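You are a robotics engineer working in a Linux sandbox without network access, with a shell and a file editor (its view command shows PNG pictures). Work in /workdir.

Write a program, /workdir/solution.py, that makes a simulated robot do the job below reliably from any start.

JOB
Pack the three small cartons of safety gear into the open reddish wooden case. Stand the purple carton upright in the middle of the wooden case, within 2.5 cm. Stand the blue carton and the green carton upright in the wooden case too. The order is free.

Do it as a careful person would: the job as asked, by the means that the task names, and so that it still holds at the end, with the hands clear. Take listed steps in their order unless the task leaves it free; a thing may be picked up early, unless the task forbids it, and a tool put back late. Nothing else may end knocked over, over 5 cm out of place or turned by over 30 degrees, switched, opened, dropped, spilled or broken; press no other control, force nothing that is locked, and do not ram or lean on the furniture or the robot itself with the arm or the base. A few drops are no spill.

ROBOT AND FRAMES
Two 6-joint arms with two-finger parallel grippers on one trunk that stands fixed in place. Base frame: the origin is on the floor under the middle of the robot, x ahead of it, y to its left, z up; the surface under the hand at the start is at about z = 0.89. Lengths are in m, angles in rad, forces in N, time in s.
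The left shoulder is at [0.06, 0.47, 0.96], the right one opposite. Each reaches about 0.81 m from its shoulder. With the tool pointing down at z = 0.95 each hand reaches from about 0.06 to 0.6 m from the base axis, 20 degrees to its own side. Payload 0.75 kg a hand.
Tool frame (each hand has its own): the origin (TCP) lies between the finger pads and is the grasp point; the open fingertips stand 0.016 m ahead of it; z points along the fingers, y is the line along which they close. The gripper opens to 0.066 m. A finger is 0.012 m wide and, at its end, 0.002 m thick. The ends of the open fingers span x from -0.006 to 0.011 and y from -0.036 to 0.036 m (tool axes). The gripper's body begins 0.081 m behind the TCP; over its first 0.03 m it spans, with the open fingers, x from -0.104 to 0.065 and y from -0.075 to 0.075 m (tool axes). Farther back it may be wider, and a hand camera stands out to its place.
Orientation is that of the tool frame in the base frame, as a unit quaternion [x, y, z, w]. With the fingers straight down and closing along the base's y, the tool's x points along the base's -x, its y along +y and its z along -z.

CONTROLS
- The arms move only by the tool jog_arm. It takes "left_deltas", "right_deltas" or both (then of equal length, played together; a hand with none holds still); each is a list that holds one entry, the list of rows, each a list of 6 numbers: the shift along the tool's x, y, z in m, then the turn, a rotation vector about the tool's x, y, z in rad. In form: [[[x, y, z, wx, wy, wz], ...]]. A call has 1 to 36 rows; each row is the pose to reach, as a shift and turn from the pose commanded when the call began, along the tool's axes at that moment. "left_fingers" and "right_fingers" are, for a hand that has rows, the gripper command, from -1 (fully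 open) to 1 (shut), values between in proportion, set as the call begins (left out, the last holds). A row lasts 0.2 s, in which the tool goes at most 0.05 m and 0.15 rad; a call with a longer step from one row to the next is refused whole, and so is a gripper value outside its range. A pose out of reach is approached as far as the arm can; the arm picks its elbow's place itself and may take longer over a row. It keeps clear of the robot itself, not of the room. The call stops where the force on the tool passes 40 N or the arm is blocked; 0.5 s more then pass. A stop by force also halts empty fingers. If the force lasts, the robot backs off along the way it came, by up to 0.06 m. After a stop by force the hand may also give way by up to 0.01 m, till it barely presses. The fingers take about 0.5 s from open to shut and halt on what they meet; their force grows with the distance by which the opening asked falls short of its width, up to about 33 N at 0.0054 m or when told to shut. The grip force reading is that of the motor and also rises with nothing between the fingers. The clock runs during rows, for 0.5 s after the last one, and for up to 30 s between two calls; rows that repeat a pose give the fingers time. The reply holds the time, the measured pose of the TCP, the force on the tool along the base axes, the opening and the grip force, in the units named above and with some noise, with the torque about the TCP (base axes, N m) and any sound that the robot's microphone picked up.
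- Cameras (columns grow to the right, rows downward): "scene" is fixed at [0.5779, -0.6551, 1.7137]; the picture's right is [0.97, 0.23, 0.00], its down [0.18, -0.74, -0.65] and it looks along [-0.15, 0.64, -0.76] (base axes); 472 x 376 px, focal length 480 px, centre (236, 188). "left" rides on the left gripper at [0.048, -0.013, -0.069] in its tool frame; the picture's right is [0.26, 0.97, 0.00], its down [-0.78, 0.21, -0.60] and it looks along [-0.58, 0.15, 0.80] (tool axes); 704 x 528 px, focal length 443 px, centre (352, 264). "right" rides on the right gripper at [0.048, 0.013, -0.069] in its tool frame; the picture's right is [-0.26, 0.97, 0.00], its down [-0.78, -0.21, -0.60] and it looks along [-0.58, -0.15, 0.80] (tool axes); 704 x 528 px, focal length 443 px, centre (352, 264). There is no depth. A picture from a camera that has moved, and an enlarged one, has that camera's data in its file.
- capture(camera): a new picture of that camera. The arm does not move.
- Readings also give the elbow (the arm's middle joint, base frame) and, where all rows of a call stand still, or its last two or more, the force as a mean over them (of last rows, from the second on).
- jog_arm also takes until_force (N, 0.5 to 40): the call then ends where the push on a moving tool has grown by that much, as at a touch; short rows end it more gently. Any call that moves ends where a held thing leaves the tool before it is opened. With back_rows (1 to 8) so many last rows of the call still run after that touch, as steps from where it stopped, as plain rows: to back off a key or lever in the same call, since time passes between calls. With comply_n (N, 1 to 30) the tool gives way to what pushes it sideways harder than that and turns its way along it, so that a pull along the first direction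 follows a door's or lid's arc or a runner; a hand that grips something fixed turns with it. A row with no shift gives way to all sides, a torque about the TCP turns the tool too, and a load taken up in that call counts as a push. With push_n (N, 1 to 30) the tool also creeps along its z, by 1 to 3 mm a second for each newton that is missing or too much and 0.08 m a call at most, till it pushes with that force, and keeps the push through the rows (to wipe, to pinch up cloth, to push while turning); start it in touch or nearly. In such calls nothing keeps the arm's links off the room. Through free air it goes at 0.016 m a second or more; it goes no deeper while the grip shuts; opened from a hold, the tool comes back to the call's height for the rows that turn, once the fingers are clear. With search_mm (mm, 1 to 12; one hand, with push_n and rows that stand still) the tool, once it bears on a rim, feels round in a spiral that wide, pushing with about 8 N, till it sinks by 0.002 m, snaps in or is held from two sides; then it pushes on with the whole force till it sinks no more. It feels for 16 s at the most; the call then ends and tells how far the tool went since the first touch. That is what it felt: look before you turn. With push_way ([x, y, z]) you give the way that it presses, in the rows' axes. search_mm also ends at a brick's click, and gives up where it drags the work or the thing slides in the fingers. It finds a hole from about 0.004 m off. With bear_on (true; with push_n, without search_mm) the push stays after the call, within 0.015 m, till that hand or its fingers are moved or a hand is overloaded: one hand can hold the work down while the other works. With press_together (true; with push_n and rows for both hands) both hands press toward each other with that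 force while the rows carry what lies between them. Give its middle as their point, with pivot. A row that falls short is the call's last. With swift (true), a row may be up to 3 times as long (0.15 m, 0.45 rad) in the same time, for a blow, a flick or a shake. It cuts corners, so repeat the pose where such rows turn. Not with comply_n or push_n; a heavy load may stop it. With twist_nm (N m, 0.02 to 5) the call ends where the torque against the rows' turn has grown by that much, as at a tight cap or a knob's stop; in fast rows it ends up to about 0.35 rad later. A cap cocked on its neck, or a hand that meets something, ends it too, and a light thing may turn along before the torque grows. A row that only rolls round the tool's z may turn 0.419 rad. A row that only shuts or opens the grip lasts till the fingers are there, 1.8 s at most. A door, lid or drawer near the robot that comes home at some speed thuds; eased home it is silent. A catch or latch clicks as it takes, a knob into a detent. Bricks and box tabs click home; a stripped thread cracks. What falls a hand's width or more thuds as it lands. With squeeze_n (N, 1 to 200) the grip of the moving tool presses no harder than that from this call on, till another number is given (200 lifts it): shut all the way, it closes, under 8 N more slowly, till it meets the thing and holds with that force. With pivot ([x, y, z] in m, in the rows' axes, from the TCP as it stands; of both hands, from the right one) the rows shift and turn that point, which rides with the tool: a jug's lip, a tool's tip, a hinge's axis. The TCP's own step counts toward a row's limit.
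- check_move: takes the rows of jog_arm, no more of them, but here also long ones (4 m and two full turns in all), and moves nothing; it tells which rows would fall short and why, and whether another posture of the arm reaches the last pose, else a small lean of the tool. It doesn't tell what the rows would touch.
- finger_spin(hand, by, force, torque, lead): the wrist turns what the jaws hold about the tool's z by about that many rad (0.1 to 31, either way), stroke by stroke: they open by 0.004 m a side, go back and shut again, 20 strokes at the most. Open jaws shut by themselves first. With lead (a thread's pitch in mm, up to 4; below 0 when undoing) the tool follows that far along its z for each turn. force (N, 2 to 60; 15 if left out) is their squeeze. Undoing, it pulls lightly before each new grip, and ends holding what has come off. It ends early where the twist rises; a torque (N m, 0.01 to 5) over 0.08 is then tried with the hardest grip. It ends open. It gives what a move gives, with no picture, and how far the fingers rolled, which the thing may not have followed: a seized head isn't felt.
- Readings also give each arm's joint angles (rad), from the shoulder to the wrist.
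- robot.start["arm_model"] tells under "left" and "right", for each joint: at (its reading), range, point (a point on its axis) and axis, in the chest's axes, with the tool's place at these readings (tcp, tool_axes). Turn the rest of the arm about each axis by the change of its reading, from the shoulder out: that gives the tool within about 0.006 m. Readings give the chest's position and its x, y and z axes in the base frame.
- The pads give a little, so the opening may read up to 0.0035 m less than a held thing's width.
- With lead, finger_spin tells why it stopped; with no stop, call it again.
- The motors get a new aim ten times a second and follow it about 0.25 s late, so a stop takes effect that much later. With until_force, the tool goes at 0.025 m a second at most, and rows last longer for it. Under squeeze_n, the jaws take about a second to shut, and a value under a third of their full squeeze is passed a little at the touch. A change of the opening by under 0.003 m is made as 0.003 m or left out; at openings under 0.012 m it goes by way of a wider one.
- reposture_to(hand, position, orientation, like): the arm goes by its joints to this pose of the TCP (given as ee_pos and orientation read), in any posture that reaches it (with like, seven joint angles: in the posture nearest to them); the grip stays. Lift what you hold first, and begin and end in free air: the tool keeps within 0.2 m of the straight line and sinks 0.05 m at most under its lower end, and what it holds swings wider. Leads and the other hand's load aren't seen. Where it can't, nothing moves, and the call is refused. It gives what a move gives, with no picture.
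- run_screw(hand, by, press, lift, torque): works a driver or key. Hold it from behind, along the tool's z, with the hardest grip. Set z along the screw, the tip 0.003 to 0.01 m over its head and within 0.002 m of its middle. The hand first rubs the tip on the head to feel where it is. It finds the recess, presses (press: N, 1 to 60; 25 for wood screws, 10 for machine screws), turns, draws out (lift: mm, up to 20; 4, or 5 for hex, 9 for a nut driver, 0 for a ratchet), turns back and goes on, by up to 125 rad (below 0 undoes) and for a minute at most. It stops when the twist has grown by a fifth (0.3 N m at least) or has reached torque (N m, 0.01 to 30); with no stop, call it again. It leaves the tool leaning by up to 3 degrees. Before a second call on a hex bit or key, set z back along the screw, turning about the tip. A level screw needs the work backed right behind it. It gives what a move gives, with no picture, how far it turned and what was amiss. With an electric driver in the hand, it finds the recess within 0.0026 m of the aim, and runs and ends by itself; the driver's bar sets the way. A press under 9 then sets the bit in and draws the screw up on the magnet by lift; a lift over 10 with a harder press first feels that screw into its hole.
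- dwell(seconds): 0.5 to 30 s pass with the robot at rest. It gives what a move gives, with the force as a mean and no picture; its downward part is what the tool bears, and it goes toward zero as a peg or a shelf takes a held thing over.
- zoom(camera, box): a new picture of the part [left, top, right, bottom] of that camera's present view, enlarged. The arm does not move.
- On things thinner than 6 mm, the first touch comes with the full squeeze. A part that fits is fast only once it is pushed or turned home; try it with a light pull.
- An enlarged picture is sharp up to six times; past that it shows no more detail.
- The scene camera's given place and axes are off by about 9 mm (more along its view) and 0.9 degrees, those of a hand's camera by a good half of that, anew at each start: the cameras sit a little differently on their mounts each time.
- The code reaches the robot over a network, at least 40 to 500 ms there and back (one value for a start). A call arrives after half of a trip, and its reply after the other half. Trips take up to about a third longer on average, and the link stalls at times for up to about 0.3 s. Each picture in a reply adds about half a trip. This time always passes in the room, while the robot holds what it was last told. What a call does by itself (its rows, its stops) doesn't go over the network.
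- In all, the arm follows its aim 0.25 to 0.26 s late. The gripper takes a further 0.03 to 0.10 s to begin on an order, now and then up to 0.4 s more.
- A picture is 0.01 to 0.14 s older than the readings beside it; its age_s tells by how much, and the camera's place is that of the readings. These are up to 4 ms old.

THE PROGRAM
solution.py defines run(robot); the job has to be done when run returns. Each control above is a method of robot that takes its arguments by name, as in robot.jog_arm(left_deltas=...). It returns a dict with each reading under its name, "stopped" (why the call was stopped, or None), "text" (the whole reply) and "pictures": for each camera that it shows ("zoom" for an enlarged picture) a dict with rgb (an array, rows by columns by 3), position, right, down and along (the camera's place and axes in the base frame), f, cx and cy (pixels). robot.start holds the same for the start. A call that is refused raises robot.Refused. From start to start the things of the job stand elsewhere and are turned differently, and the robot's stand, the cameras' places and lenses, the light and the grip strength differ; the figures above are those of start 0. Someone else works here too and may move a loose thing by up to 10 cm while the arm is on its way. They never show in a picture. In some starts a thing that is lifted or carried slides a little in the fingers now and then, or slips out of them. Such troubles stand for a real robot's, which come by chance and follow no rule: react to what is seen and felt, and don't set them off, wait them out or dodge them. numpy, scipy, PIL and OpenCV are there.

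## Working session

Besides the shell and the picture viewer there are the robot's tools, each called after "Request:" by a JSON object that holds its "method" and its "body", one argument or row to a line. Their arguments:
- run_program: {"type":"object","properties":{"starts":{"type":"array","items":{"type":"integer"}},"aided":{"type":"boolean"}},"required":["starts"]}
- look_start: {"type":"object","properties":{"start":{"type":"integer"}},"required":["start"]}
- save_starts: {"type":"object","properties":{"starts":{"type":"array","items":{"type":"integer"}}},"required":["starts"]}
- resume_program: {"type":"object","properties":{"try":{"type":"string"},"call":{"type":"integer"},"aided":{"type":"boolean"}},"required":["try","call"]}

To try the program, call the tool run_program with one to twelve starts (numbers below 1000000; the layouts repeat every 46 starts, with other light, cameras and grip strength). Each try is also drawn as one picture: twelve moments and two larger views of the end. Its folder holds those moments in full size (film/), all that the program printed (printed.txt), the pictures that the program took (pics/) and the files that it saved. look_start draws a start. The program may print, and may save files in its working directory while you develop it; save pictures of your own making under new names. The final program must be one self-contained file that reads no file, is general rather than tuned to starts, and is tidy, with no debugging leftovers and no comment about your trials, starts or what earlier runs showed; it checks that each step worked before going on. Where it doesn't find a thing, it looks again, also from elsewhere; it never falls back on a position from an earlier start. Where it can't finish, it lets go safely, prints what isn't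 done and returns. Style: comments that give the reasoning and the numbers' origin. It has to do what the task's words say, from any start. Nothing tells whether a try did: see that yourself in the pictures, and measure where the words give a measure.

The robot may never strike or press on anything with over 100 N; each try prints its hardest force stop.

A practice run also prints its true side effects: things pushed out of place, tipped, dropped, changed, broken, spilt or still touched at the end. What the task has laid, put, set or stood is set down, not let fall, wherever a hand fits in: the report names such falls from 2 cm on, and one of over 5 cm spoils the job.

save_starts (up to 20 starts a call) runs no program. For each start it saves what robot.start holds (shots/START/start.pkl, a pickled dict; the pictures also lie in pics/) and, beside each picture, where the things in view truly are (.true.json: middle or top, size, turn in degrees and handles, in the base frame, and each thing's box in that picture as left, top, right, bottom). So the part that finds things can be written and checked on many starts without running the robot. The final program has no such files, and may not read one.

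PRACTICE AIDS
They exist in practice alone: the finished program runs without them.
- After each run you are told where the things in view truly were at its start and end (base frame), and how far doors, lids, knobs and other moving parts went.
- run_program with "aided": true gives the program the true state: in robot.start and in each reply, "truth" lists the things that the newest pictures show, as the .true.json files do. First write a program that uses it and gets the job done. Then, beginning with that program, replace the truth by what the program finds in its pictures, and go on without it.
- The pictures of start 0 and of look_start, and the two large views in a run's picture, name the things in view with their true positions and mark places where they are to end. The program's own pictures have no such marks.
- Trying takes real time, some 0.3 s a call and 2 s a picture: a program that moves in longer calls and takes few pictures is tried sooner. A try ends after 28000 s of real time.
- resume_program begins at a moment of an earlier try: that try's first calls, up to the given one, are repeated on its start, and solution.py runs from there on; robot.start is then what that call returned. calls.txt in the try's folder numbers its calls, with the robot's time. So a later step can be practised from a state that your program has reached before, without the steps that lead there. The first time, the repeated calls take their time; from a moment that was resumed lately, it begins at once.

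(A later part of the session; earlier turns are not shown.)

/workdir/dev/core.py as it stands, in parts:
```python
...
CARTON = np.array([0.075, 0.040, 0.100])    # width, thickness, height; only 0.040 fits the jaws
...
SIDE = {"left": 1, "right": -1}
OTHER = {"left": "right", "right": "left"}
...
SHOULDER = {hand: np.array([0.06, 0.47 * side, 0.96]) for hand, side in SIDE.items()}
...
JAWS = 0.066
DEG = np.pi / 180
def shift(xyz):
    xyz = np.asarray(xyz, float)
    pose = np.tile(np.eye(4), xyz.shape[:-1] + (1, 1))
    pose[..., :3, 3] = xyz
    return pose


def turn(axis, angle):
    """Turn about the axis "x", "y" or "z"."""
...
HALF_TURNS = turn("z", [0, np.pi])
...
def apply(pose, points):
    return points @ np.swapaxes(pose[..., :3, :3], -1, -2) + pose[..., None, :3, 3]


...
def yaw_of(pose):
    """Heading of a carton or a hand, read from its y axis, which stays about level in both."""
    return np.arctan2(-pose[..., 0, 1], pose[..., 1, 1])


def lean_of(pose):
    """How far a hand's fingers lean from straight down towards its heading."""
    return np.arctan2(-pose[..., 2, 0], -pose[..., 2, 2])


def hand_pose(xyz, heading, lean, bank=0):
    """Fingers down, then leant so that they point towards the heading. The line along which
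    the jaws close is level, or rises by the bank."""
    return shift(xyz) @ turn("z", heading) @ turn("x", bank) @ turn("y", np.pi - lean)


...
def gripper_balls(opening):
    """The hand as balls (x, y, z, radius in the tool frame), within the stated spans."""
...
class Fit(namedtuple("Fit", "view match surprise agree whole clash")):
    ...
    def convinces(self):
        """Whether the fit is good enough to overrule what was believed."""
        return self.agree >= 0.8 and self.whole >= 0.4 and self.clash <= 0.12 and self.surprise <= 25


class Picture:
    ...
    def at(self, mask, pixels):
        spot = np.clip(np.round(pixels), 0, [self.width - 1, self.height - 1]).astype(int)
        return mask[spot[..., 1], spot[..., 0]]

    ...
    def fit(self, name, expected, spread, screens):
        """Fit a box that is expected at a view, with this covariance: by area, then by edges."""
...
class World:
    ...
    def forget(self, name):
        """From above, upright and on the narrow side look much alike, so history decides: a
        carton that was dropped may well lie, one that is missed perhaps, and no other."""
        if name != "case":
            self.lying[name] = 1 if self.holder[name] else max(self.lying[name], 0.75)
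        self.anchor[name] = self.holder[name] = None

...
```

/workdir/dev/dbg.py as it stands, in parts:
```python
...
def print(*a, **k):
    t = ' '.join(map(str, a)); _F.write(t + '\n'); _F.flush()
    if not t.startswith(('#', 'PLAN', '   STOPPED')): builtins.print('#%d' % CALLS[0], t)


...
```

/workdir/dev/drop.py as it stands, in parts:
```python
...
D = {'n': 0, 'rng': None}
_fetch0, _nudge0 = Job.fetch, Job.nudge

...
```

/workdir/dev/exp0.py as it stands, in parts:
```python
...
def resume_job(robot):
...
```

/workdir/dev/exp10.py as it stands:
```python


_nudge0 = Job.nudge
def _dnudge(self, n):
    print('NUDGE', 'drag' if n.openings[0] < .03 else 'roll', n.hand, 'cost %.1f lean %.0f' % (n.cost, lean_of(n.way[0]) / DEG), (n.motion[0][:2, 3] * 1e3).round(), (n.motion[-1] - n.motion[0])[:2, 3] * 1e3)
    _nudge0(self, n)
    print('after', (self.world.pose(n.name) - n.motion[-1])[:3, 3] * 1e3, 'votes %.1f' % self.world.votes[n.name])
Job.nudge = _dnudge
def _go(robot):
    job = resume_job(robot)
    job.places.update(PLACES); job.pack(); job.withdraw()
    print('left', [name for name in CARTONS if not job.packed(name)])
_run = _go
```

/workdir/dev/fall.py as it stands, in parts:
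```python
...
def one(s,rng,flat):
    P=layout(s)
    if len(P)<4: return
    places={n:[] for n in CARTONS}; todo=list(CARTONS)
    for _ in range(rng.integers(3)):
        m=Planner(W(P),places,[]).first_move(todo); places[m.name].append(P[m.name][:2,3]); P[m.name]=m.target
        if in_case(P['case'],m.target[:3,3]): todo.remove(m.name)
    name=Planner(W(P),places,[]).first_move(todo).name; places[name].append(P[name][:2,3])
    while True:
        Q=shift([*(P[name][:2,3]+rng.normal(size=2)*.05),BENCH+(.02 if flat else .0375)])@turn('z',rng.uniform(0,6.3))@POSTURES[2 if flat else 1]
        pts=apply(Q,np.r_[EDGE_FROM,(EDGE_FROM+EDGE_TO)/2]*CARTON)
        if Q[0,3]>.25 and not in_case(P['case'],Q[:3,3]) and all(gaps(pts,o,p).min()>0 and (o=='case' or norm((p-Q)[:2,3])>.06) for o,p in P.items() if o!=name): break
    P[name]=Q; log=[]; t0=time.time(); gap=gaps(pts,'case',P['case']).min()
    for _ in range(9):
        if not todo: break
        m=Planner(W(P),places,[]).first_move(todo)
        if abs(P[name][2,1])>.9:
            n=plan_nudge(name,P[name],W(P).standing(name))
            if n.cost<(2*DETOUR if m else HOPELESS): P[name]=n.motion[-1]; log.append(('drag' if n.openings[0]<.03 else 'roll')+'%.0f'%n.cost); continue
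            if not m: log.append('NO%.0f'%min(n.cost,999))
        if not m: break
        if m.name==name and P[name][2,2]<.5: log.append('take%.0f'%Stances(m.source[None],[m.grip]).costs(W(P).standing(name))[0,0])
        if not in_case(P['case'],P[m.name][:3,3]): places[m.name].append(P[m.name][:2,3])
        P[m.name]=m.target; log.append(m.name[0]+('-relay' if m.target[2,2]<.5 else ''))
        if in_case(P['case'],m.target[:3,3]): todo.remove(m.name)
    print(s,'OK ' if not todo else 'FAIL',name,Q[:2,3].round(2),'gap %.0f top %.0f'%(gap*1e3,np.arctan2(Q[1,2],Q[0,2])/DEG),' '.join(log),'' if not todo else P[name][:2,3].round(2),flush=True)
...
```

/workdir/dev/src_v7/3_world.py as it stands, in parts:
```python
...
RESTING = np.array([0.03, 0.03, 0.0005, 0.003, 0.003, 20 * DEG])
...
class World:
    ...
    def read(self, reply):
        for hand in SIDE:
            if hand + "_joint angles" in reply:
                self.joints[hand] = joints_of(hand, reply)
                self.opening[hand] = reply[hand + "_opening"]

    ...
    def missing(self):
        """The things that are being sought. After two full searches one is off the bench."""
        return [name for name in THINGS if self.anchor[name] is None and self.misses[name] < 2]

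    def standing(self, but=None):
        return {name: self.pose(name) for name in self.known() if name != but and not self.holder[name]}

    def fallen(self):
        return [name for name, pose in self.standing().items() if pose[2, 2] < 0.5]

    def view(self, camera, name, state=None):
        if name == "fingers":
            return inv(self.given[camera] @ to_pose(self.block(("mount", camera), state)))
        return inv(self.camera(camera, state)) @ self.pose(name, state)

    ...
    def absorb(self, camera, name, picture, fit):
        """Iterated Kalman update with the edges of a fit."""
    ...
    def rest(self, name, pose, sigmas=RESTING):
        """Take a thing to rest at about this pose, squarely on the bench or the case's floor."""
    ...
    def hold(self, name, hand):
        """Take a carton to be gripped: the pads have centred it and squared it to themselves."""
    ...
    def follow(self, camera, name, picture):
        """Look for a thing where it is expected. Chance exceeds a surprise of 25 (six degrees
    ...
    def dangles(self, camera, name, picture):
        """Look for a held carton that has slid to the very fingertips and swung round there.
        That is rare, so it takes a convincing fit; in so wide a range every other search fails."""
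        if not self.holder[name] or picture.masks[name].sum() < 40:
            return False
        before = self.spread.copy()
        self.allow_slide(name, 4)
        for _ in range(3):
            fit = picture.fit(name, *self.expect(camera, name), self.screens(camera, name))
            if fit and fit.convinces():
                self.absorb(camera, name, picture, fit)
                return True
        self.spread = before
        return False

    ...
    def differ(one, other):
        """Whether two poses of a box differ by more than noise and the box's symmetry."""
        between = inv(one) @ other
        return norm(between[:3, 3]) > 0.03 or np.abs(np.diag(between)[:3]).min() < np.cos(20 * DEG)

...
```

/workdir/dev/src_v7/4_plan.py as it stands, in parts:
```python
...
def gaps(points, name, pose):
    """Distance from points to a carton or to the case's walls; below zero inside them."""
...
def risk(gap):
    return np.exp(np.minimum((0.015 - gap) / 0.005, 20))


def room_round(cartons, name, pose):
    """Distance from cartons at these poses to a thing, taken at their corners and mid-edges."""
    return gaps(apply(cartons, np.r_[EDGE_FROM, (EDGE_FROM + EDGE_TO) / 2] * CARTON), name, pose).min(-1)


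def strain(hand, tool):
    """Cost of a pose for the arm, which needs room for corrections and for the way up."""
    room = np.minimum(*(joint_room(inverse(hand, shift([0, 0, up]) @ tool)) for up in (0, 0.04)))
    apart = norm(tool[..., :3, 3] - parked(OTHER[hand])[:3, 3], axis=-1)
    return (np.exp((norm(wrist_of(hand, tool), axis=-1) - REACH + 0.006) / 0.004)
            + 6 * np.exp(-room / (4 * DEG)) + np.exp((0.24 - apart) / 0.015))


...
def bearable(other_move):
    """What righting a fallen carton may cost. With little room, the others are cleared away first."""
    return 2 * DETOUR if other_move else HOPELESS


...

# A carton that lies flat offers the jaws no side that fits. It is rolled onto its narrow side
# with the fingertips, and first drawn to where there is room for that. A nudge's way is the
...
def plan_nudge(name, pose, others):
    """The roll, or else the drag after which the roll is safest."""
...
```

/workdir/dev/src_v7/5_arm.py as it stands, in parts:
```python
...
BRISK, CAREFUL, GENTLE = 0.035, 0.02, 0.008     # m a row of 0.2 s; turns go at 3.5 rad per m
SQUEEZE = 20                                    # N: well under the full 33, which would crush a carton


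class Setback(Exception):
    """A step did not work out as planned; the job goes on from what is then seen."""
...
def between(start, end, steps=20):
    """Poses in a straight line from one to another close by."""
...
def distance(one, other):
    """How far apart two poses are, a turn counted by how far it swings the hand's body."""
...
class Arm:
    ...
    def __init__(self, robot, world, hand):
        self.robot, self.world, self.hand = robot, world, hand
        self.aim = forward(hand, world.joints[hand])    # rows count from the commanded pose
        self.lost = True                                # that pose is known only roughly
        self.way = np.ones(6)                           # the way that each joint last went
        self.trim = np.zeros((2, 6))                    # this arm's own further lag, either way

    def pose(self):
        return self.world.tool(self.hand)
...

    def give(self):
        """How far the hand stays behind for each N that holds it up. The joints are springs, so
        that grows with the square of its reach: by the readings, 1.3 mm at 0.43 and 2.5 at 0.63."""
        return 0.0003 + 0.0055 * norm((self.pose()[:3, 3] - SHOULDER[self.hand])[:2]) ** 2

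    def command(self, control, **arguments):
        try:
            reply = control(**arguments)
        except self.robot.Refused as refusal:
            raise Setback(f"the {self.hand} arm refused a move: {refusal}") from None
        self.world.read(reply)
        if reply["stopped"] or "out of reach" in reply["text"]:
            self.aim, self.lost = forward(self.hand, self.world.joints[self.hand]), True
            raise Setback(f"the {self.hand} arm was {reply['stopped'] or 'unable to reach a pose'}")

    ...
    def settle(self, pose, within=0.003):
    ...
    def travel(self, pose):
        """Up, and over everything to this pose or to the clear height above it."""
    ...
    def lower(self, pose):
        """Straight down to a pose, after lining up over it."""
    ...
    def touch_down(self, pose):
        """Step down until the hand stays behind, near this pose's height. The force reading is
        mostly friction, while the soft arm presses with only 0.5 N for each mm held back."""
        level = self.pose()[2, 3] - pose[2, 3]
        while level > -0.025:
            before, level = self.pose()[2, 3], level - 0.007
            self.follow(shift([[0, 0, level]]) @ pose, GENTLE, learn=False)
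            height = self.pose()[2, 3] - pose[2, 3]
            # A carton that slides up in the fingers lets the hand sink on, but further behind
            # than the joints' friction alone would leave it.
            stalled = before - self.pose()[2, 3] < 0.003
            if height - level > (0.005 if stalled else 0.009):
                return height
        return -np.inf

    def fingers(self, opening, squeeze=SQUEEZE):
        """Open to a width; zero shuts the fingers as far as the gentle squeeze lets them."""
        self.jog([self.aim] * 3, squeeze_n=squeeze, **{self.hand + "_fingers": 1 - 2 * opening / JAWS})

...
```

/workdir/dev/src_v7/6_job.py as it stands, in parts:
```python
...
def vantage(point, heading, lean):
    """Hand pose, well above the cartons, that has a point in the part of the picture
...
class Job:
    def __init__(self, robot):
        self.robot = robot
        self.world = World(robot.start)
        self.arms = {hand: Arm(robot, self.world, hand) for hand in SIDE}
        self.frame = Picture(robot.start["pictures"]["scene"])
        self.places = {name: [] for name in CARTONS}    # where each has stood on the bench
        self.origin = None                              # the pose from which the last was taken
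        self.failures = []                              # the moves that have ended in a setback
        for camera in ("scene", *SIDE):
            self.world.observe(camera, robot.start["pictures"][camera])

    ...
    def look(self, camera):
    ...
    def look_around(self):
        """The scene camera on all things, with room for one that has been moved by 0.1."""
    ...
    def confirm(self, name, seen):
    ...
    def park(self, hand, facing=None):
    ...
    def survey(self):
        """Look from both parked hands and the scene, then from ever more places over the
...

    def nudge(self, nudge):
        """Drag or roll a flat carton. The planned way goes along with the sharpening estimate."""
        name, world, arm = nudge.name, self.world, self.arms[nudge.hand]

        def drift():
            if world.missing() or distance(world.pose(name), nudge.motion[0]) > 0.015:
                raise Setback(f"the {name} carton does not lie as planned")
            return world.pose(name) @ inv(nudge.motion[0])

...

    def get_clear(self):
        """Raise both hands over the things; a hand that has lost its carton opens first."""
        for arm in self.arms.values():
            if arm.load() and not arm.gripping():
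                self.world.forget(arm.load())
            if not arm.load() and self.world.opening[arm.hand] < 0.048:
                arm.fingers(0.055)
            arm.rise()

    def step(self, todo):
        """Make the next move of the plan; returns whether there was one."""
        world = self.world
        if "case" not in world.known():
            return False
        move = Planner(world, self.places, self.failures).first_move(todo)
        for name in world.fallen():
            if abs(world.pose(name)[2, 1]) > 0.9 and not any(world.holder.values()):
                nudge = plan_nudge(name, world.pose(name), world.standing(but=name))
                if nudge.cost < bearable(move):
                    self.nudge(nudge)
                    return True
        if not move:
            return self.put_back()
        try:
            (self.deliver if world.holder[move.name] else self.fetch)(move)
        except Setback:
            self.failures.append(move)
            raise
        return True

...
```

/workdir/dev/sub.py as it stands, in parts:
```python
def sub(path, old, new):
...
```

View /workdir/dev/a.png

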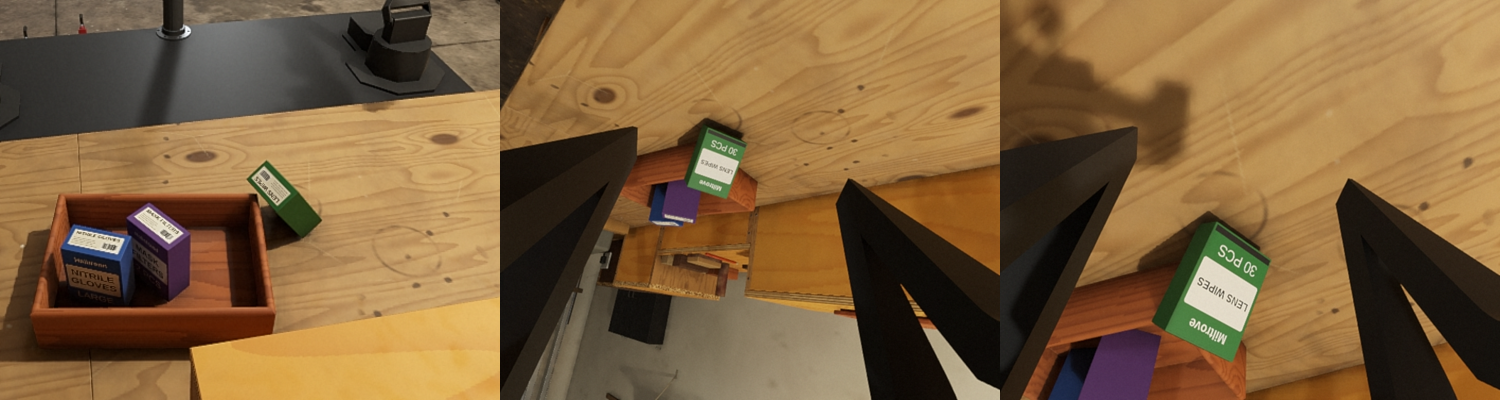

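```bash
cd /workdir && python - <<'EOF'
import sys; sys.path.insert(0,'dev')
from sub import sub
W='src/3_world.py'; J='src/6_job.py'; P='src/4_plan.py'; A='src/5_arm.py'
s=open(P).read()
s=s[:s.index('# A carton that lies flat offers the jaws')]+'''# A carton that lies flat offers the jaws no side that fits, so it is rolled onto its narrow
# side. A roll's way is the hand's poses: beside the carton, against it, seven that turn it,
# and off it again. Its motion is the carton's poses.
Roll = namedtuple("Roll", "name hand way motion cost")
FINGERTIPS = shift([0.0027, 0, 0.0164])     # the point between them


def rolls(name, pose, others, end):
    """One fingertip pushes against the carton's side, the other presses on its top. With the
    far lower edge on the bench that makes three points, which need little friction to hold."""
    width, thickness, _ = CARTON
    slant = 17 * DEG        # puts the lower fingertip halfway down the side
    tips = shift([0, width - JAWS / 2 * np.cos(slant), thickness - JAWS / 2 * np.sin(slant)]) @ turn("x", -slant)
    edge = (shift(pose[:3, 3]) @ turn("z", np.arctan2(pose[1, 2], pose[0, 2])) @ end
            @ shift([0, -width / 2, -thickness / 2]))
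    # The carton balances at 62 degrees, and from 72 it sinks onto its side by itself. It is
    # pushed along a little all the while, so that the lower fingertip stays in touch.
    turning = shift(np.linspace([0, -0.008, 0], [0, -0.014, 0], 7)) @ turn("x", np.linspace(0, 72 * DEG, 7))
    frames = np.array([shift([0, 0.01, 0.005]), shift([0, -0.008, 0.005]), *turning,
                       shift([0, -0.015, 0.02]) @ turning[-1]])
    ways = np.array([edge @ frames @ tips @ hand_pose(np.zeros(3), heading, lean * DEG) @ inv(FINGERTIPS)
                     for heading in (0, np.pi) for lean in (-30, -15, 0, 15, 30, 45)])
    motion = (edge @ shift(np.linspace([0, 0, 0], [0, -0.012, 0], 7)) @ turn("x", np.linspace(0, 90 * DEG, 7))
              @ inv(edge) @ pose)
    balls = gripper_balls(JAWS)
    body = apply(ways, balls[:, :3])
    # The bench's edge is 0.2 ahead of the robot.
    costs = risk((body[..., 2] - balls[:, 3]).min((1, 2)) - edge[2, 3]) + risk(motion[-1, 0, 3] - 0.26)
    for other, place in others.items():
        costs += risk((gaps(body, other, place) - balls[:, 3]).min((1, 2)))
        # The carton may already touch a thing: only the room that it loses counts.
        room = room_round(motion, other, place)
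        costs += risk(room[1:].min() + max(0.015 - room[0], 0))
    return [Roll(name, hand, way, motion, cost) for hand in SIDE
            for way, cost in zip(ways, costs + strain(hand, ways).max(1))]


def plan_roll(name, pose, others):
    """The safest arm, side and lean for the roll."""
    return min((roll for end in HALF_TURNS for roll in rolls(name, pose, others, end)), key=lambda roll: roll.cost)
'''
open(P,'w').write(s)

s=open(J).read()
a=s.index('    def nudge(self, nudge):'); b=s.index('    def get_clear(self):')
s=s[:a]+'''    def roll(self, roll):
        """Roll a flat carton onto its narrow side. The planned way goes along with the estimate."""
        name, world, arm = roll.name, self.world, self.arms[roll.hand]

        def drift():
            if world.missing() or distance(world.pose(name), roll.motion[0]) > 0.015:
                raise Setback(f"the {name} carton does not lie as planned")
            return world.pose(name) @ inv(roll.motion[0])

        print(f"The {name} carton lies flat; it is rolled onto its narrow side.")
        self.rolls += 1
        self.park(OTHER[arm.hand])
        first = roll.way[0]
        arm.travel(vantage(roll.motion[0, :3, 3], yaw_of(first), lean_of(first) / 3))
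        arm.fingers(JAWS)
        self.confirm(name, self.look_around() + self.look(arm.hand))
        arm.travel(drift() @ first)
        arm.lower(shift([0, 0, 0.03]) @ drift() @ first)
        self.look(arm.hand)
        way, end = drift() @ roll.way, drift() @ roll.motion[-1]
        arm.lower(way[0])
        friction = arm.support
        arm.settle(way[0], 0.002)
        arm.follow(between(*way[:2]), GENTLE, learn=False)
        pressing = arm.bear_down(way[1], friction + PRESS)
        arm.fingers(JAWS - 0.008, squeeze=2)        # just keeps the fingertips in touch
        # The hand presses less and less, so that it could not pierce a carton that stayed flat.
        raised = pressing[2, 3] - way[2, 2, 3] + np.linspace(0, PRESS * arm.give(), len(way) - 2)
        way = shift(np.outer(raised, [0, 0, 1])) @ way[2:]
        most = distance(arm.pose(), pressing) + PRESS * arm.give() + 0.003
        world.rest(name, end, RESTING / 2)
        for start, pose in zip(way, way[1:]):
            arm.follow(between(start, pose), GENTLE, learn=False)
            if distance(arm.pose(), pose) > most:
                raise Setback(f"the {name} carton does not go along with the fingertips")
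        self.get_clear()
        self.survey()

'''+s[b:]
open(J,'w').write(s)
sub(J, '''            if abs(world.pose(name)[2, 1]) > 0.9 and not any(world.holder.values()):
                nudge = plan_nudge(name, world.pose(name), world.standing(but=name))
                if nudge.cost < bearable(move):
                    self.nudge(nudge)
                    return True
''', '''            if abs(world.pose(name)[2, 1]) > 0.9 and not any(world.holder.values()) and self.rolls < 6:
                roll = plan_roll(name, world.pose(name), world.standing(but=name))
                if roll.cost < bearable(move):
                    self.roll(roll)
                    return True
''')
sub(J, '''        self.failures = []                              # the moves that have ended in a setback
''', '''        self.failures = []                              # the moves that have ended in a setback
        self.rolls = 0                                  # how often a flat carton was tried
''')
sub(A, '''SQUEEZE = 20                                    # N: well under the full 33, which would crush a carton
''', '''SQUEEZE = 20                                    # N: well under the full 33, which would crush a carton
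PRESS = 4                                       # N on a fingertip: a quarter of what pierces the card
''')
sub(A, '''        self.trim = np.zeros((2, 6))                    # this arm's own further lag, either way
''', '''        self.trim = np.zeros((2, 6))                    # this arm's own further lag, either way
        self.support = 0                                # the upward force last read, friction and all
''')
sub(A, '''        self.world.read(reply)
        if reply["stopped"]''', '''        self.world.read(reply)
        self.support = reply[self.hand + "_ft_force"][2]
        if reply["stopped"]''')
sub(A, '''        that grows with the square of its reach: by the readings, 1.3 mm at 0.43 and 2.5 at 0.63."""
        return 0.0003 + 0.0055 * norm(''', '''        that grows with the square of its reach: by the readings, 0.7 mm at 0.35 and 2.4 at 0.63."""
        return 0.006 * norm(''')
sub(A, '''    def fingers(self, opening, squeeze=SQUEEZE):''', '''    def bear_down(self, pose, force):
        """Step down from a pose, by 1.5 N at a time, until this force is read; returns the pose
        then aimed at. On a steady way down the friction stays the same, so the rest is the touch."""
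        step = 1.5 * self.give()
        for drop in np.arange(step, 0.012 + 2 * PRESS * self.give(), step):
            self.follow(shift([[0, 0, -drop]]) @ pose, GENTLE, learn=False)
            if self.support > force:
                return shift([0, 0, -drop]) @ pose
        raise Setback(f"the {self.hand} hand does not feel what it should touch")

    def fingers(self, opening, squeeze=SQUEEZE):''')
sub(A, "mostly friction, while the soft arm presses with only 0.5 N for each mm held back.", "mostly friction, while the soft arm presses with only about 1 N for each mm held back.")
sub(W, '''            if fit and fit.convinces():
                self.absorb(camera, name, picture, fit)
                return True
        self.spread = before
''', '''            if fit and fit.convinces() and self.differ(fit.view, self.view(camera, name)):
                self.absorb(camera, name, picture, fit)
                return True
        self.spread = before
''')
# practice scripts
s=open('dev/drop.py').read()
a=s.index('def _dnudge'); s=s[:a]+'''def _droll(self, n):
    print('ROLL', n.hand, 'cost %.1f lean %.0f r %.2f' % (n.cost, lean_of(n.way[0]) / DEG, norm((n.way[1][:3, 3] - SHOULDER[n.hand])[:2])))
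    _roll0(self, n)
    print('after', (self.world.pose(n.name) - n.motion[-1])[:3, 3] * 1e3, 'votes %.1f' % self.world.votes[n.name])


Job.fetch, Job.roll = _dfetch, _droll
'''
s=s.replace('_fetch0, _nudge0 = Job.fetch, Job.nudge','_fetch0, _roll0 = Job.fetch, Job.roll'); open('dev/drop.py','w').write(s)
open('dev/exp10.py','w').write('''

def _go(robot):
    job = resume_job(robot); job.survey()
    w = job.world; name = w.fallen()[0]
    n = plan_roll(name, w.pose(name), w.standing(but=name))
    print('ROLL', n.hand, 'cost %.1f lean %.0f r %.2f' % (n.cost, lean_of(n.way[0]) / DEG, norm((n.way[1][:3, 3] - SHOULDER[n.hand])[:2])))
    try: job.roll(n)
    except Setback as e: print(e); job.get_clear(); job.survey()
    print('after', (w.pose(name) - n.motion[-1])[:3, 3] * 1e3)
_run = _go
''')
F='dev/fall.py'
sub(F,"n=plan_nudge(name","n=plan_roll(name")
sub(F,"log.append(('drag' if n.openings[0]<.03 else 'roll')+'%.0f'%n.cost)","log.append('roll%.0f'%n.cost)")
EOF
bash dev/mkx.sh dev/exp10.py; grep -n "nudge\|Nudge\|drag" src/*.py; sed -n '68,73p' runs/047_start20/calls.txt
```

```text
src/3_world.py:114:        nudged = self.view(camera, name, state + 1e-5 * np.eye(len(state)))
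src/3_world.py:115:        return view, to_step(inv(view) @ nudged).T / 1e-5
src/3_world.py:179:        """A thing that was not seen where it should be may have been nudged."""
src/3_world.py:184:        doubt about the scene camera and the joints, and a nudge to each standing thing."""
68 101.2 s jog_arm
69 103.2 s jog_arm
70 103.5 s capture
71 104.5 s capture
72 105.2 s capture
73 112.5 s jog_arm
```

Request:
{"method": "resume_program", "body": {
  "try": "047_start20",
  "call": 72,
  "aided": true
}}

```text
start 20: the program ran to its end; ended at 163 s after 36 calls; force stops 0; side effects: box lens wipes tipped; box lens wipes was dropped, not set down; picture: runs/048_start20/film.png
truly, at the start (base frame, m): box of mask filters middle [0.333, -0.01, 0.94], turned 90.0 degrees; cherry box top [0.647, 0.061, 0.9], turned 48.0 degrees; box of nitrile gloves middle [0.407, -0.083, 0.94], turned 129.0 degrees; box of lens wipes middle [0.46, 0.317, 0.94], turned 131.0 degrees; cherry box middle [0.647, 0.061, 0.925], turned 48.0 degrees
truly, at the end (base frame, m): box of mask filters middle [0.646, 0.062, 0.95], turned 139.0 degrees; cherry box top [0.647, 0.061, 0.9], turned 48.0 degrees; box of nitrile gloves middle [0.407, -0.083, 0.94], turned 129.0 degrees; box of lens wipes middle [0.345, 0.279, 0.909], turned 102.0 degrees; wrench middle [0.389, -0.73, 0.893], turned 20.0 degrees
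#6 ROLL left cost 0.4 lean 0 r 0.35
#6 The green carton lies flat; it is rolled onto its narrow side.
#36 after [ -8.1 -46.8   0.3]
```

```bash
cd /workdir && grep -a " nl\|fingers\|look" runs/048_start20/trace.txt | sed -n '10,50p' | cut -c1-140
```

```text
#13   l t121 n18 to [352 254 971] miss [-0.8 -1.7 -0.9] 0.5deg F[ 3 -1  7] open 65.9 q4 87 nl
#14 look left: c(-1,10,0;1) p(-1,9,0;-0) b(-1,8,0;-0) G(-3,8,0;-29)LYING  cal lr 0.2s
#15   l t124 n7 to [353 253 941] miss [ 0.7 -0.6 -0.1] 0.2deg F[ 2 -3  5] open 65.9 q4 82 nl
#16   l t125 n21 to [349 271 941] miss [ 1.7 -1.7  2. ] 0.3deg F[ 13 -13   0] open 65.9 q4 81 nl
#17   l t126 n1 to [349 271 939] miss [ 1.2 -0.8  1.9] 0.4deg F[ 13 -11   1] open 65.9 q4 80 nl
#18   l t127 n1 to [349 271 938] miss [ 1.7  1.  -1.4] 0.2deg F[ 0 -1  4] open 65.9 q4 80 nl
#19   l t128 n1 to [349 271 937] miss [ 0.8 -0.6  0.2] 0.4deg F[11 -9 -3] open 65.9 q4 80 nl
#20   l t129 n1 to [349 271 936] miss [-0.1 -0.6  1.8] 0.5deg F[ 14 -12   1] open 65.9 q4 80 nl
#21   l t130 n1 to [349 271 935] miss [0.1 0.  1. ] 0.3deg F[-1  0  9] open 65.9 q4 79 nl
#22   l t132 n1 to [349 271 934] miss [0.1 0.1 1.5] 0.2deg F[ 0 -2 14] open 65.9 q4 79 nl
#23   l t138 fingers 58 -> 64.3 force 3.5
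#24   l t140 n21 to [346 282 943] miss [ 0.6 -0.2  2.1] 0.5deg F[ 14 -10   1] open 57.1 q4 70 nl
#25   l t142 n21 to [343 295 950] miss [ 0.6 -1.6  0.8] 0.1deg F[14 -8  2] open 57.1 q4 61 nl
#26   l t145 n21 to [340 309 955] miss [1.4 0.  1.3] 0.2deg F[13 -6  5] open 56.9 q4 55 nl
#27   l t147 n21 to [336 324 956] miss [ 1.6 -1.5  3.4] 0.6deg F[10 -4  5] open 56.7 q4 53 nl
#28   l t150 n21 to [333 338 955] miss [ 1.6 -0.8  0.1] 0.5deg F[ 0  2 12] open 58.8 q4 56 nl
#29   l t153 n21 to [330 352 950] miss [ 1.3  0.7 -3. ] 0.6deg F[ 3 -2  6] open 59.0 q4 63 nl
#30   l t154 n21 to [327 366 971] miss [ 0.8 -0.1 -0.5] 0.3deg F[  1  -2 -10] open 59.0 q4 68 nl
#33   l t161 fingers 66 -> 65.9 force 0.0
#34 look left: C<646,72,925> P(-1,10,0;-0) B(-0,9,0;-0) G(-25,16,19;-89)LYING  cal lr 0.2s
#35 look right: C<646,72,925> P(-1,10,0;-0) B(-0,9,0;-0) g(-25,16,19;-89)LYING  cal lr 0.2s
#36 look scene: C<646,72,925> P(-1,10,0;-0) B(-0,9,0;-0) g(-24,16,19;-89)LYING  cal lr 0.3s
```

```bash
cd /workdir && python - <<'EOF'
import re,glob
for d in sorted(glob.glob('runs/04[0-8]_*')):
    t=open(d+'/trace.txt',errors='ignore').read()
    for blk in re.split(r'\n(?=NUDGE roll|NUDGE right|ROLL)',t)[1:]:
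        blk=re.split(r'\nafter|\nTrying',blk)[0]; rest=t[t.index(blk)+len(blk):][:60].split('\n')[1]
        rows=re.findall(r'n(\d+) to \[\s*(\S+)\s+(\S+)\s+(\S+)\] miss \[\s*\S+\s+\S+\s+(\S+)\s*\] \S+ F\[\s*\S+\s+\S+\s+(\S+)\] open (\S+) q4 \S+ nl',blk)
        k=[i for i,r in enumerate(rows) if r[0]=='21']
        if len(k)<3: continue
        print(d[5:], 'free',rows[k[0]-1][5],rows[k[0]-1][4],'| touch F',[r[5] for r in rows[k[0]+1:k[1]]][-4:],'| miss',[r[4] for r in rows[k[1]-1:k[1]+3]],'F',[r[5] for r in rows[k[1]:k[1]+6]],'open',[r[6] for r in rows[k[1]:k[1]+3]],rest[:28])
EOF
```

```text
040_start16 free 5 -0.1 | touch F ['7', '12', '1'] | miss ['6.3', '6.5', '3.9', '4.5'] F ['3', '2', '2', '0', '10', '13'] open ['63.2', '58.3', '58.1'] Trying anew: the green carto
040_start16 free 6 -1.3 | touch F ['8', '14', '2'] | miss ['6.5', '8.4', '8.', '8.3'] F ['4', '4', '-1', '8', '8', '8'] open ['60.5', '57.2', '56.7'] after [0.8 0.4 0.1] votes 4.
040_start4 free 7 -0.2 | touch F ['14', '16'] | miss ['5.2', '5.5', '5.3', '5.7'] F ['6', '6', '5', '4', '3', '4'] open ['64.8', '64.8', '64.8'] after [-4.4  1.4 -0.1] votes
041_start25 free 5 -0.3 | touch F ['7', '10', '7'] | miss ['5.5', '5.', '6.7', '3.8'] F ['-2', '-6', '3', '1', '1', '3'] open ['56.5', '56.5', '56.5'] after [ 34.4 -29.8 -17.5] vo
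041_start25 free 6 0.6 | touch F ['9', '6'] | miss ['5.6', '4.7', '3.4', '2.5'] F ['-6', '-7', '3', '1', '3', '2'] open ['58.0', '58.0', '58.0'] after [ 33.8 -32.9 -17.5] vo
041_start25 free 7 -0.5 | touch F ['10', '9'] | miss ['5.1', '7.', '4.6', '5.5'] F ['-9', '1', '1', '1', '1', '2'] open ['59.5', '59.5', '59.5'] after [ 34.9 -33.  -17.5] vo
041_start25 free 6 1.4 | touch F ['9', '7'] | miss ['6.3', '4.7', '3.2', '3.8'] F ['-6', '1', '2', '2', '1', '3'] open ['56.8', '56.5', '56.8'] after [ 27.8 -30.7 -17.5] vo
041_start25 free 6 0.6 | touch F ['8', '8'] | miss ['6.2', '6.8', '7.', '8.7'] F ['-1', '0', '-1', '9', '7', '5'] open ['59.2', '59.0', '59.0'] after [-0.9 -0.9 -0. ] votes
041_start28 free 5 -0.7 | touch F ['12', '23', '14'] | miss ['5.6', '5.6', '6.5', '6.7'] F ['6', '7', '8', '6', '6', '4'] open ['64.0', '58.8', '58.6'] after [-0.5  2.  -0.1] votes
041_start31 free 6 -1. | touch F ['7', '18', '26', '9'] | miss ['7.1', '7.2', '7.1', '6.3'] F ['6', '5', '6', '3', '13', '12'] open ['63.9', '63.6', '63.6'] after [ 0.   1.2 -0. ] votes
041_start7 free 7 -0.5 | touch F ['12', '17', '4'] | miss ['7.5', '6.6', '7.7', '7.3'] F ['3', '4', '4', '4', '4', '3'] open ['58.7', '58.3', '58.1'] Trying anew: the right arm w
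042_start25 free 6 0.1 | touch F ['7', '7'] | miss ['6.', '4.1', '3.5', '3.2'] F ['-4', '-7', '3', '2', '3', '3'] open ['57.0', '57.0', '57.0'] after [ 33.7 -32.4 -17.4]
043_start25 free 6 -0.2 | touch F ['8', '12'] | miss ['12.1', '11.5', '11.', '10.5'] F ['-1', '-4', '6', '6', '6', '5'] open ['57.8', '57.5', '57.8'] after [-3.6 -2.9  0.1]
047_start2 free 7 -1.4 | touch F ['7', '10', '24', '11'] | miss ['7.', '6.4', '7.2', '7.'] F ['5', '6', '5', '4', '5', '5'] open ['64.8', '64.8', '65.0'] after [-4.  -1.1  0.5] votes
047_start2 free 6 -1.3 | touch F ['12', '25', '20'] | miss ['4.9', '5.2', '6.2', '7.6'] F ['7', '10', '10', '12', '8', '17'] open ['60.1', '59.7', '59.1'] after [-1.  -3.1  0. ] votes
047_start20 free 6 -3.8 | touch F ['12', '25', '21'] | miss ['4.9', '6.3', '7.', '8.2'] F ['9', '12', '14', '14', '25', '21'] open ['57.8', '56.7', '56.7'] after [-0.2  2.7 -0. ] votes
048_start20 free 5 -0.1 | touch F ['-3', '1', '9', '14'] | miss ['1.5', '2.1', '0.8', '1.3'] F ['1', '2', '5', '5', '12', '6'] open ['57.1', '57.1', '56.9'] after [ -8.1 -46.8   0.3]
```

```bash
cd /workdir && python - <<'EOF'
import sys; sys.path.insert(0,'dev')
from sub import sub
J='src/6_job.py'; P='src/4_plan.py'; A='src/5_arm.py'
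s=open(J).read()
a=s.index('        way, end = drift() @ roll.way'); b=s.index('    def get_clear(self):')
s=s[:a]+'''        way = drift() @ roll.way
        arm.lower(way[0])
        arm.settle(way[0], 0.002)
        world.forget(name)      # only a fresh search will tell how it comes to lie
        arm.follow(between(*way[:2]), GENTLE, learn=False)
        arm.ride([way[2]] * 4)
        arm.fingers(JAWS - 0.008, squeeze=2)        # just keeps the fingertips in touch
        arm.ride(way[2:-1])
        arm.follow(way[-1:], GENTLE, learn=False)
        self.get_clear()
        self.survey()

'''+s[b:]
open(J,'w').write(s)
s=open(A).read()
a=s.index('    def give(self):'); b=s.index('    def command(self')
s=s[:a]+s[b:]
a=s.index('    def bear_down(self'); b=s.index('    def fingers(self')
s=s[:a]+'''    def ride(self, poses):
        """Go through these poses with a fingertip bearing on a carton. Each aim lies a little
        under the height at which the hand was last held, which keeps the press even."""
        # The joints are springs, so the hand gives way with the square of its reach: by the
        # readings 0.7 mm for each N at 0.35 and 2.4 mm at 0.63. Under 5 mm, friction rules.
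        reach = norm((self.pose()[:3, 3] - SHOULDER[self.hand])[:2])
        depth = max(PRESS * 0.006 * reach ** 2, 0.005)
        for start, end in zip(poses, poses[1:]):
            height = self.pose()[2, 3] - start[2, 3]
            if abs(height) > 0.018:
                raise Setback(f"the {self.hand} hand does not bear on the carton as it should")
            self.follow(shift([0, 0, height - depth]) @ between(start, end), GENTLE, learn=False)

'''+s[b:]
open(A,'w').write(s)
sub(A, '''        self.support = 0                                # the upward force last read, friction and all
''', '')
sub(A, '''        self.support = reply[self.hand + "_ft_force"][2]
''', '')
sub(A, "PRESS = 4                                       # N on a fingertip: a quarter of what pierces the card", "PRESS = 5                                       # N on a fingertip: a third of what pierces the card")
sub(P, '''    return [Roll(name, hand, way, motion, cost) for hand in SIDE
            for way, cost in zip(ways, costs + strain(hand, ways).max(1))]
''', '''    # Close to its shoulder an arm is too stiff to press evenly.
    stiff = {hand: np.exp((0.38 - norm((pose[:3, 3] - SHOULDER[hand])[:2])) / 0.05) for hand in SIDE}
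    return [Roll(name, hand, way, motion, cost) for hand in SIDE
            for way, cost in zip(ways, costs + strain(hand, ways).max(1) + stiff[hand])]
''')
EOF
bash dev/mkx.sh dev/exp10.py; cat > dev/rolls.sh <<'EOF'
grep -a " nl\|fingers 58" $1/trace.txt | tail -${2:-12} | sed -E 's/.*to \[ *(\S+) +(\S+) +(\S+)\] miss (\[[^]]*\]).*F(\[[^]]*\]) open (\S+).*/\3 \4 \5 \6/' | cut -c1-70
EOF
```

```text
(no output)
```

Request:
{"method": "resume_program", "body": {
  "try": "047_start20",
  "call": 72,
  "aided": true
}}

```text
start 20: the program ran to its end; ended at 161 s after 34 calls; force stops 0; side effects: box lens wipes tipped; box lens wipes was dropped, not set down; picture: runs/049_start20/film.png
truly, at the start (base frame, m): box of mask filters middle [0.333, -0.01, 0.94], turned 90.0 degrees; cherry box top [0.647, 0.061, 0.9], turned 48.0 degrees; box of nitrile gloves middle [0.407, -0.083, 0.94], turned 129.0 degrees; box of lens wipes middle [0.46, 0.317, 0.94], turned 131.0 degrees; cherry box middle [0.647, 0.061, 0.925], turned 48.0 degrees
truly, at the end (base frame, m): box of mask filters middle [0.646, 0.062, 0.95], turned 139.0 degrees; cherry box top [0.647, 0.061, 0.9], turned 48.0 degrees; box of nitrile gloves middle [0.407, -0.083, 0.94], turned 129.0 degrees; box of lens wipes middle [0.334, 0.332, 0.927], turned -77.0 degrees; wrench middle [0.389, -0.73, 0.893], turned 20.0 degrees
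#6 ROLL left cost 2.4 lean 0 r 0.35
#6 The green carton lies flat; it is rolled onto its narrow side.
#34 after [ 2.3 -2.   0.3]
```

```bash
cd /workdir && bash dev/rolls.sh runs/049_start20
```

```text
941 [1.4 0.3 1.5] [ 13 -11   1] 65.9
937 [ 0.2 -0.7 -0.7] [ 2 -2  6] 65.9
931 [ 0.8 -0.3  3.5] [ 5 -9 23] 65.9
930 [ 0.5 -0.1  4.5] [ 2 -4 19] 65.9
#21   l t135 fingers 58 -> 64.5 force 4.5
939 [ 1.2 -1.3  5.8] [ 10 -10   9] 63.8
947 [ 1.4 -2.2  6. ] [13 -8  7] 63.8
951 [ 2.  -1.7  6.2] [11 -6  8] 60.5
954 [ 2.  -2.7  5.4] [11 -5  5] 60.5
952 [ 2.7 -2.2  5.3] [ 0 -4 16] 60.5
948 [ 3.8 -1.9  6. ] [ 0 -2 18] 58.6
970 [ 0.1  1.1 -1.5] [  1  -2 -11] 56.9
```

Request:
{"method": "resume_program", "body": {
  "try": "047_start2",
  "call": 279,
  "aided": true
}}

```text
start 2: the program ran to its end; ended at 429 s after 34 calls; force stops 0; side effects: box nitrile gloves tipped; box nitrile gloves broken; picture: runs/050_start2/film.png
truly, at the start (base frame, m): box of mask filters middle [0.353, 0.04, 0.94], turned 90.0 degrees; cherry box top [0.595, 0.016, 0.9], turned -159.0 degrees; box of nitrile gloves middle [0.484, -0.228, 0.94], turned -160.0 degrees; box of lens wipes middle [0.41, 0.06, 0.94], turned 90.0 degrees; cherry box middle [0.595, 0.016, 0.925], turned -159.0 degrees
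truly, at the end (base frame, m): box of mask filters middle [0.598, 0.017, 0.95], turned -69.0 degrees; cherry box top [0.595, 0.016, 0.9], turned -159.0 degrees; box of nitrile gloves middle [0.326, -0.434, 0.927], turned -178.0 degrees; box of lens wipes middle [0.587, -0.069, 0.95], turned 21.0 degrees; wrench middle [0.389, -0.68, 0.893], turned 20.0 degrees; sanding blank middle [0.59, 0.51, 0.905], turned 70.0 degrees
truly, parts that move: spindle sander switch turns from 0 (shut) to 50 (open) degrees: -0 at the start, -0 to -0 on the way, -0 at the end
#6 ROLL right cost 2.9 lean -30 r 0.35
#6 The blue carton lies flat; it is rolled onto its narrow side.
#34 after [ 1.4 -0.9  0. ]
```

Request:
{"method": "resume_program", "body": {
  "try": "043_start25",
  "call": 115,
  "aided": true
}}

```text
start 25: the program ran to its end; ended at 257 s after 35 calls; force stops 0; side effects: box lens wipes tipped; box lens wipes was dropped, not set down; picture: runs/051_start25/film.png
truly, at the start (base frame, m): box of mask filters middle [0.389, -0.214, 0.94], turned 90.0 degrees; cherry box top [0.664, -0.287, 0.9], turned 91.0 degrees; box of nitrile gloves middle [0.418, -0.348, 0.94], turned 84.0 degrees; box of lens wipes middle [0.527, 0.087, 0.94], turned -46.0 degrees; hex bolt middle [0.497, 0.698, 0.898], turned 40.0 degrees; sanding blank middle [0.69, 0.422, 0.905], turned 70.0 degrees; cherry box middle [0.664, -0.287, 0.925], turned 91.0 degrees; hex nut middle [0.786, 0.458, 0.899], turned 1.0 degrees
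truly, at the end (base frame, m): box of mask filters middle [0.663, -0.287, 0.95], turned -164.0 degrees; cherry box top [0.664, -0.287, 0.9], turned 91.0 degrees; box of nitrile gloves middle [0.418, -0.348, 0.94], turned 84.0 degrees; box of lens wipes middle [0.47, 0.011, 0.927], turned 137.0 degrees
#6 ROLL right cost 4.3 lean 45 r 0.63
#6 The green carton lies flat; it is rolled onto its narrow side.
#35 after [ 0.7 -2.6  0.2]
```

Request:
{"method": "resume_program", "body": {
  "try": "041_start7",
  "call": 73,
  "aided": true
}}

```text
start 7: the program ran to its end; ended at 199 s after 36 calls; force stops 0; side effects: box nitrile gloves tipped; box nitrile gloves was dropped, not set down; picture: runs/052_start7/film.png
truly, at the start (base frame, m): box of mask filters middle [0.361, -0.006, 0.94], turned 90.0 degrees; cherry box top [0.58, 0.019, 0.9], turned 95.0 degrees; box of nitrile gloves middle [0.297, -0.196, 0.94], turned 59.0 degrees; box of lens wipes middle [0.291, 0.099, 0.94], turned -8.0 degrees; cherry box middle [0.58, 0.019, 0.925], turned 95.0 degrees
truly, at the end (base frame, m): box of mask filters middle [0.575, 0.023, 0.95], turned 36.0 degrees; cherry box top [0.58, 0.019, 0.9], turned 95.0 degrees; box of nitrile gloves middle [0.339, -0.092, 0.927], turned 90.0 degrees; box of lens wipes middle [0.291, 0.099, 0.94], turned -8.0 degrees; sanding blank middle [0.522, 0.52, 0.905], turned 70.0 degrees; hex bolt middle [0.397, 0.648, 0.898], turned 40.0 degrees
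#6 ROLL right cost 3.0 lean -30 r 0.42
#6 The blue carton lies flat; it is rolled onto its narrow side.
#36 after [-2.6  6.3 -0.1]
```

```bash
cd /workdir && printf 'def run(robot):\n    pass\n' > solution.py && grep -a "PLAN\|Trying\|slid\|DANG\|NUDGE\|fingers 0\|after" runs/047_start2/trace.txt | cut -c1-120 | sed -n '8,34p'
```

```text
#98   r t132 fingers 0 -> 36.6 force 19.4
DANGLES left blue [-38.  -0.  61.]
The blue carton has slid by 0.049 m; it is set down to be taken anew.
PLAN blue right lean 62 d-10 b38 to (-194,-188) cost 0.0/0.0 1.1s
PLAN blue right lean 40 d33 b15 to (-40,-80) cost 0.0/2.4 2.2s
#135   r t175 fingers 0 -> 35.1 force 22.1
Trying anew: TEST DROP blue
PLAN green right lean 40 d33 b15 to (-40,-80) cost 0.5/2.5 2.7s
NUDGE roll right cost 0.7 lean 0 [ 483. -349.] [-69.5   0.5]
after [-4.  -1.1  0.5] votes 2.0
PLAN blue right lean 50 d33 b15 to (-30,-70) cost 0.0/2.4 4.4s
#193   r t262 fingers 0 -> 35.2 force 21.4
The blue carton has slid by 0.031 m; it is set down to be taken anew.
PLAN green right lean 40 d33 b15 to (-40,-80) cost 0.4/2.5 4.6s
#219   r t300 fingers 0 -> 38.2 force 21.4
PLAN green right lean 40 d35 b16 to (-40,-80) cost 0.0/2.7 0.8s
PLAN blue right lean 60 d33 b15 to (-30,80) cost 0.0/5.1 2.9s
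Trying anew: a thing is gone from its place
PLAN blue right lean 60 d33 b15 to (-30,80) cost 0.0/5.1 3.3s
#270   r t366 fingers 0 -> 35.1 force 21.7
Trying anew: the right arm was stopped in row 8 (right hand): the held thing left the tool; the commanded pose is now th
PLAN none
NUDGE roll right cost 0.7 lean -30 [ 407. -428.] [-69.5  -2.4]
after [-1.  -3.1  0. ] votes 2.2
PLAN blue right lean 50 d33 b15 to (-40,60) cost 0.0/9.9 3.6s
#326   r t456 fingers 0 -> 34.9 force 21.7
PLAN blue right lean 50 d33 b12 to (-40,60) cost 0.0/10.9 0.5s
```

Request:
{"method": "resume_program", "body": {
  "try": "047_start2",
  "call": 146
}}

```text
start 2: the program ran to its end; ended at 188 s after 0 calls; force stops 0; side effects: box nitrile gloves tipped; box nitrile gloves broken; box nitrile gloves was dropped, not set down; picture: runs/053_start2/film.png
truly, at the start (base frame, m): box of mask filters middle [0.353, 0.04, 0.94], turned 90.0 degrees; cherry box top [0.595, 0.016, 0.9], turned -159.0 degrees; box of nitrile gloves middle [0.484, -0.228, 0.94], turned -160.0 degrees; box of lens wipes middle [0.41, 0.06, 0.94], turned 90.0 degrees; cherry box middle [0.595, 0.016, 0.925], turned -159.0 degrees
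truly, at the end (base frame, m): box of mask filters middle [0.598, 0.017, 0.95], turned -69.0 degrees; cherry box top [0.595, 0.016, 0.9], turned -159.0 degrees; box of nitrile gloves middle [0.467, -0.355, 0.908], turned 178.0 degrees; box of lens wipes middle [0.412, 0.06, 0.94], turned 92.0 degrees; wrench middle [0.389, -0.68, 0.893], turned 20.0 degrees; sanding blank middle [0.59, 0.51, 0.905], turned 70.0 degrees
```

Request:
{"method": "resume_program", "body": {
  "try": "047_start2",
  "call": 279
}}

```text
start 2: the program ran to its end; ended at 381 s after 0 calls; force stops 0; side effects: box nitrile gloves tipped; box nitrile gloves broken; picture: runs/054_start2/film.png
truly, at the start (base frame, m): box of mask filters middle [0.353, 0.04, 0.94], turned 90.0 degrees; cherry box top [0.595, 0.016, 0.9], turned -159.0 degrees; box of nitrile gloves middle [0.484, -0.228, 0.94], turned -160.0 degrees; box of lens wipes middle [0.41, 0.06, 0.94], turned 90.0 degrees; cherry box middle [0.595, 0.016, 0.925], turned -159.0 degrees
truly, at the end (base frame, m): box of mask filters middle [0.598, 0.017, 0.95], turned -69.0 degrees; cherry box top [0.595, 0.016, 0.9], turned -159.0 degrees; box of nitrile gloves middle [0.396, -0.434, 0.908], turned 180.0 degrees; box of lens wipes middle [0.587, -0.069, 0.95], turned 21.0 degrees; wrench middle [0.389, -0.68, 0.893], turned 20.0 degrees; sanding blank middle [0.59, 0.51, 0.905], turned 70.0 degrees
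```

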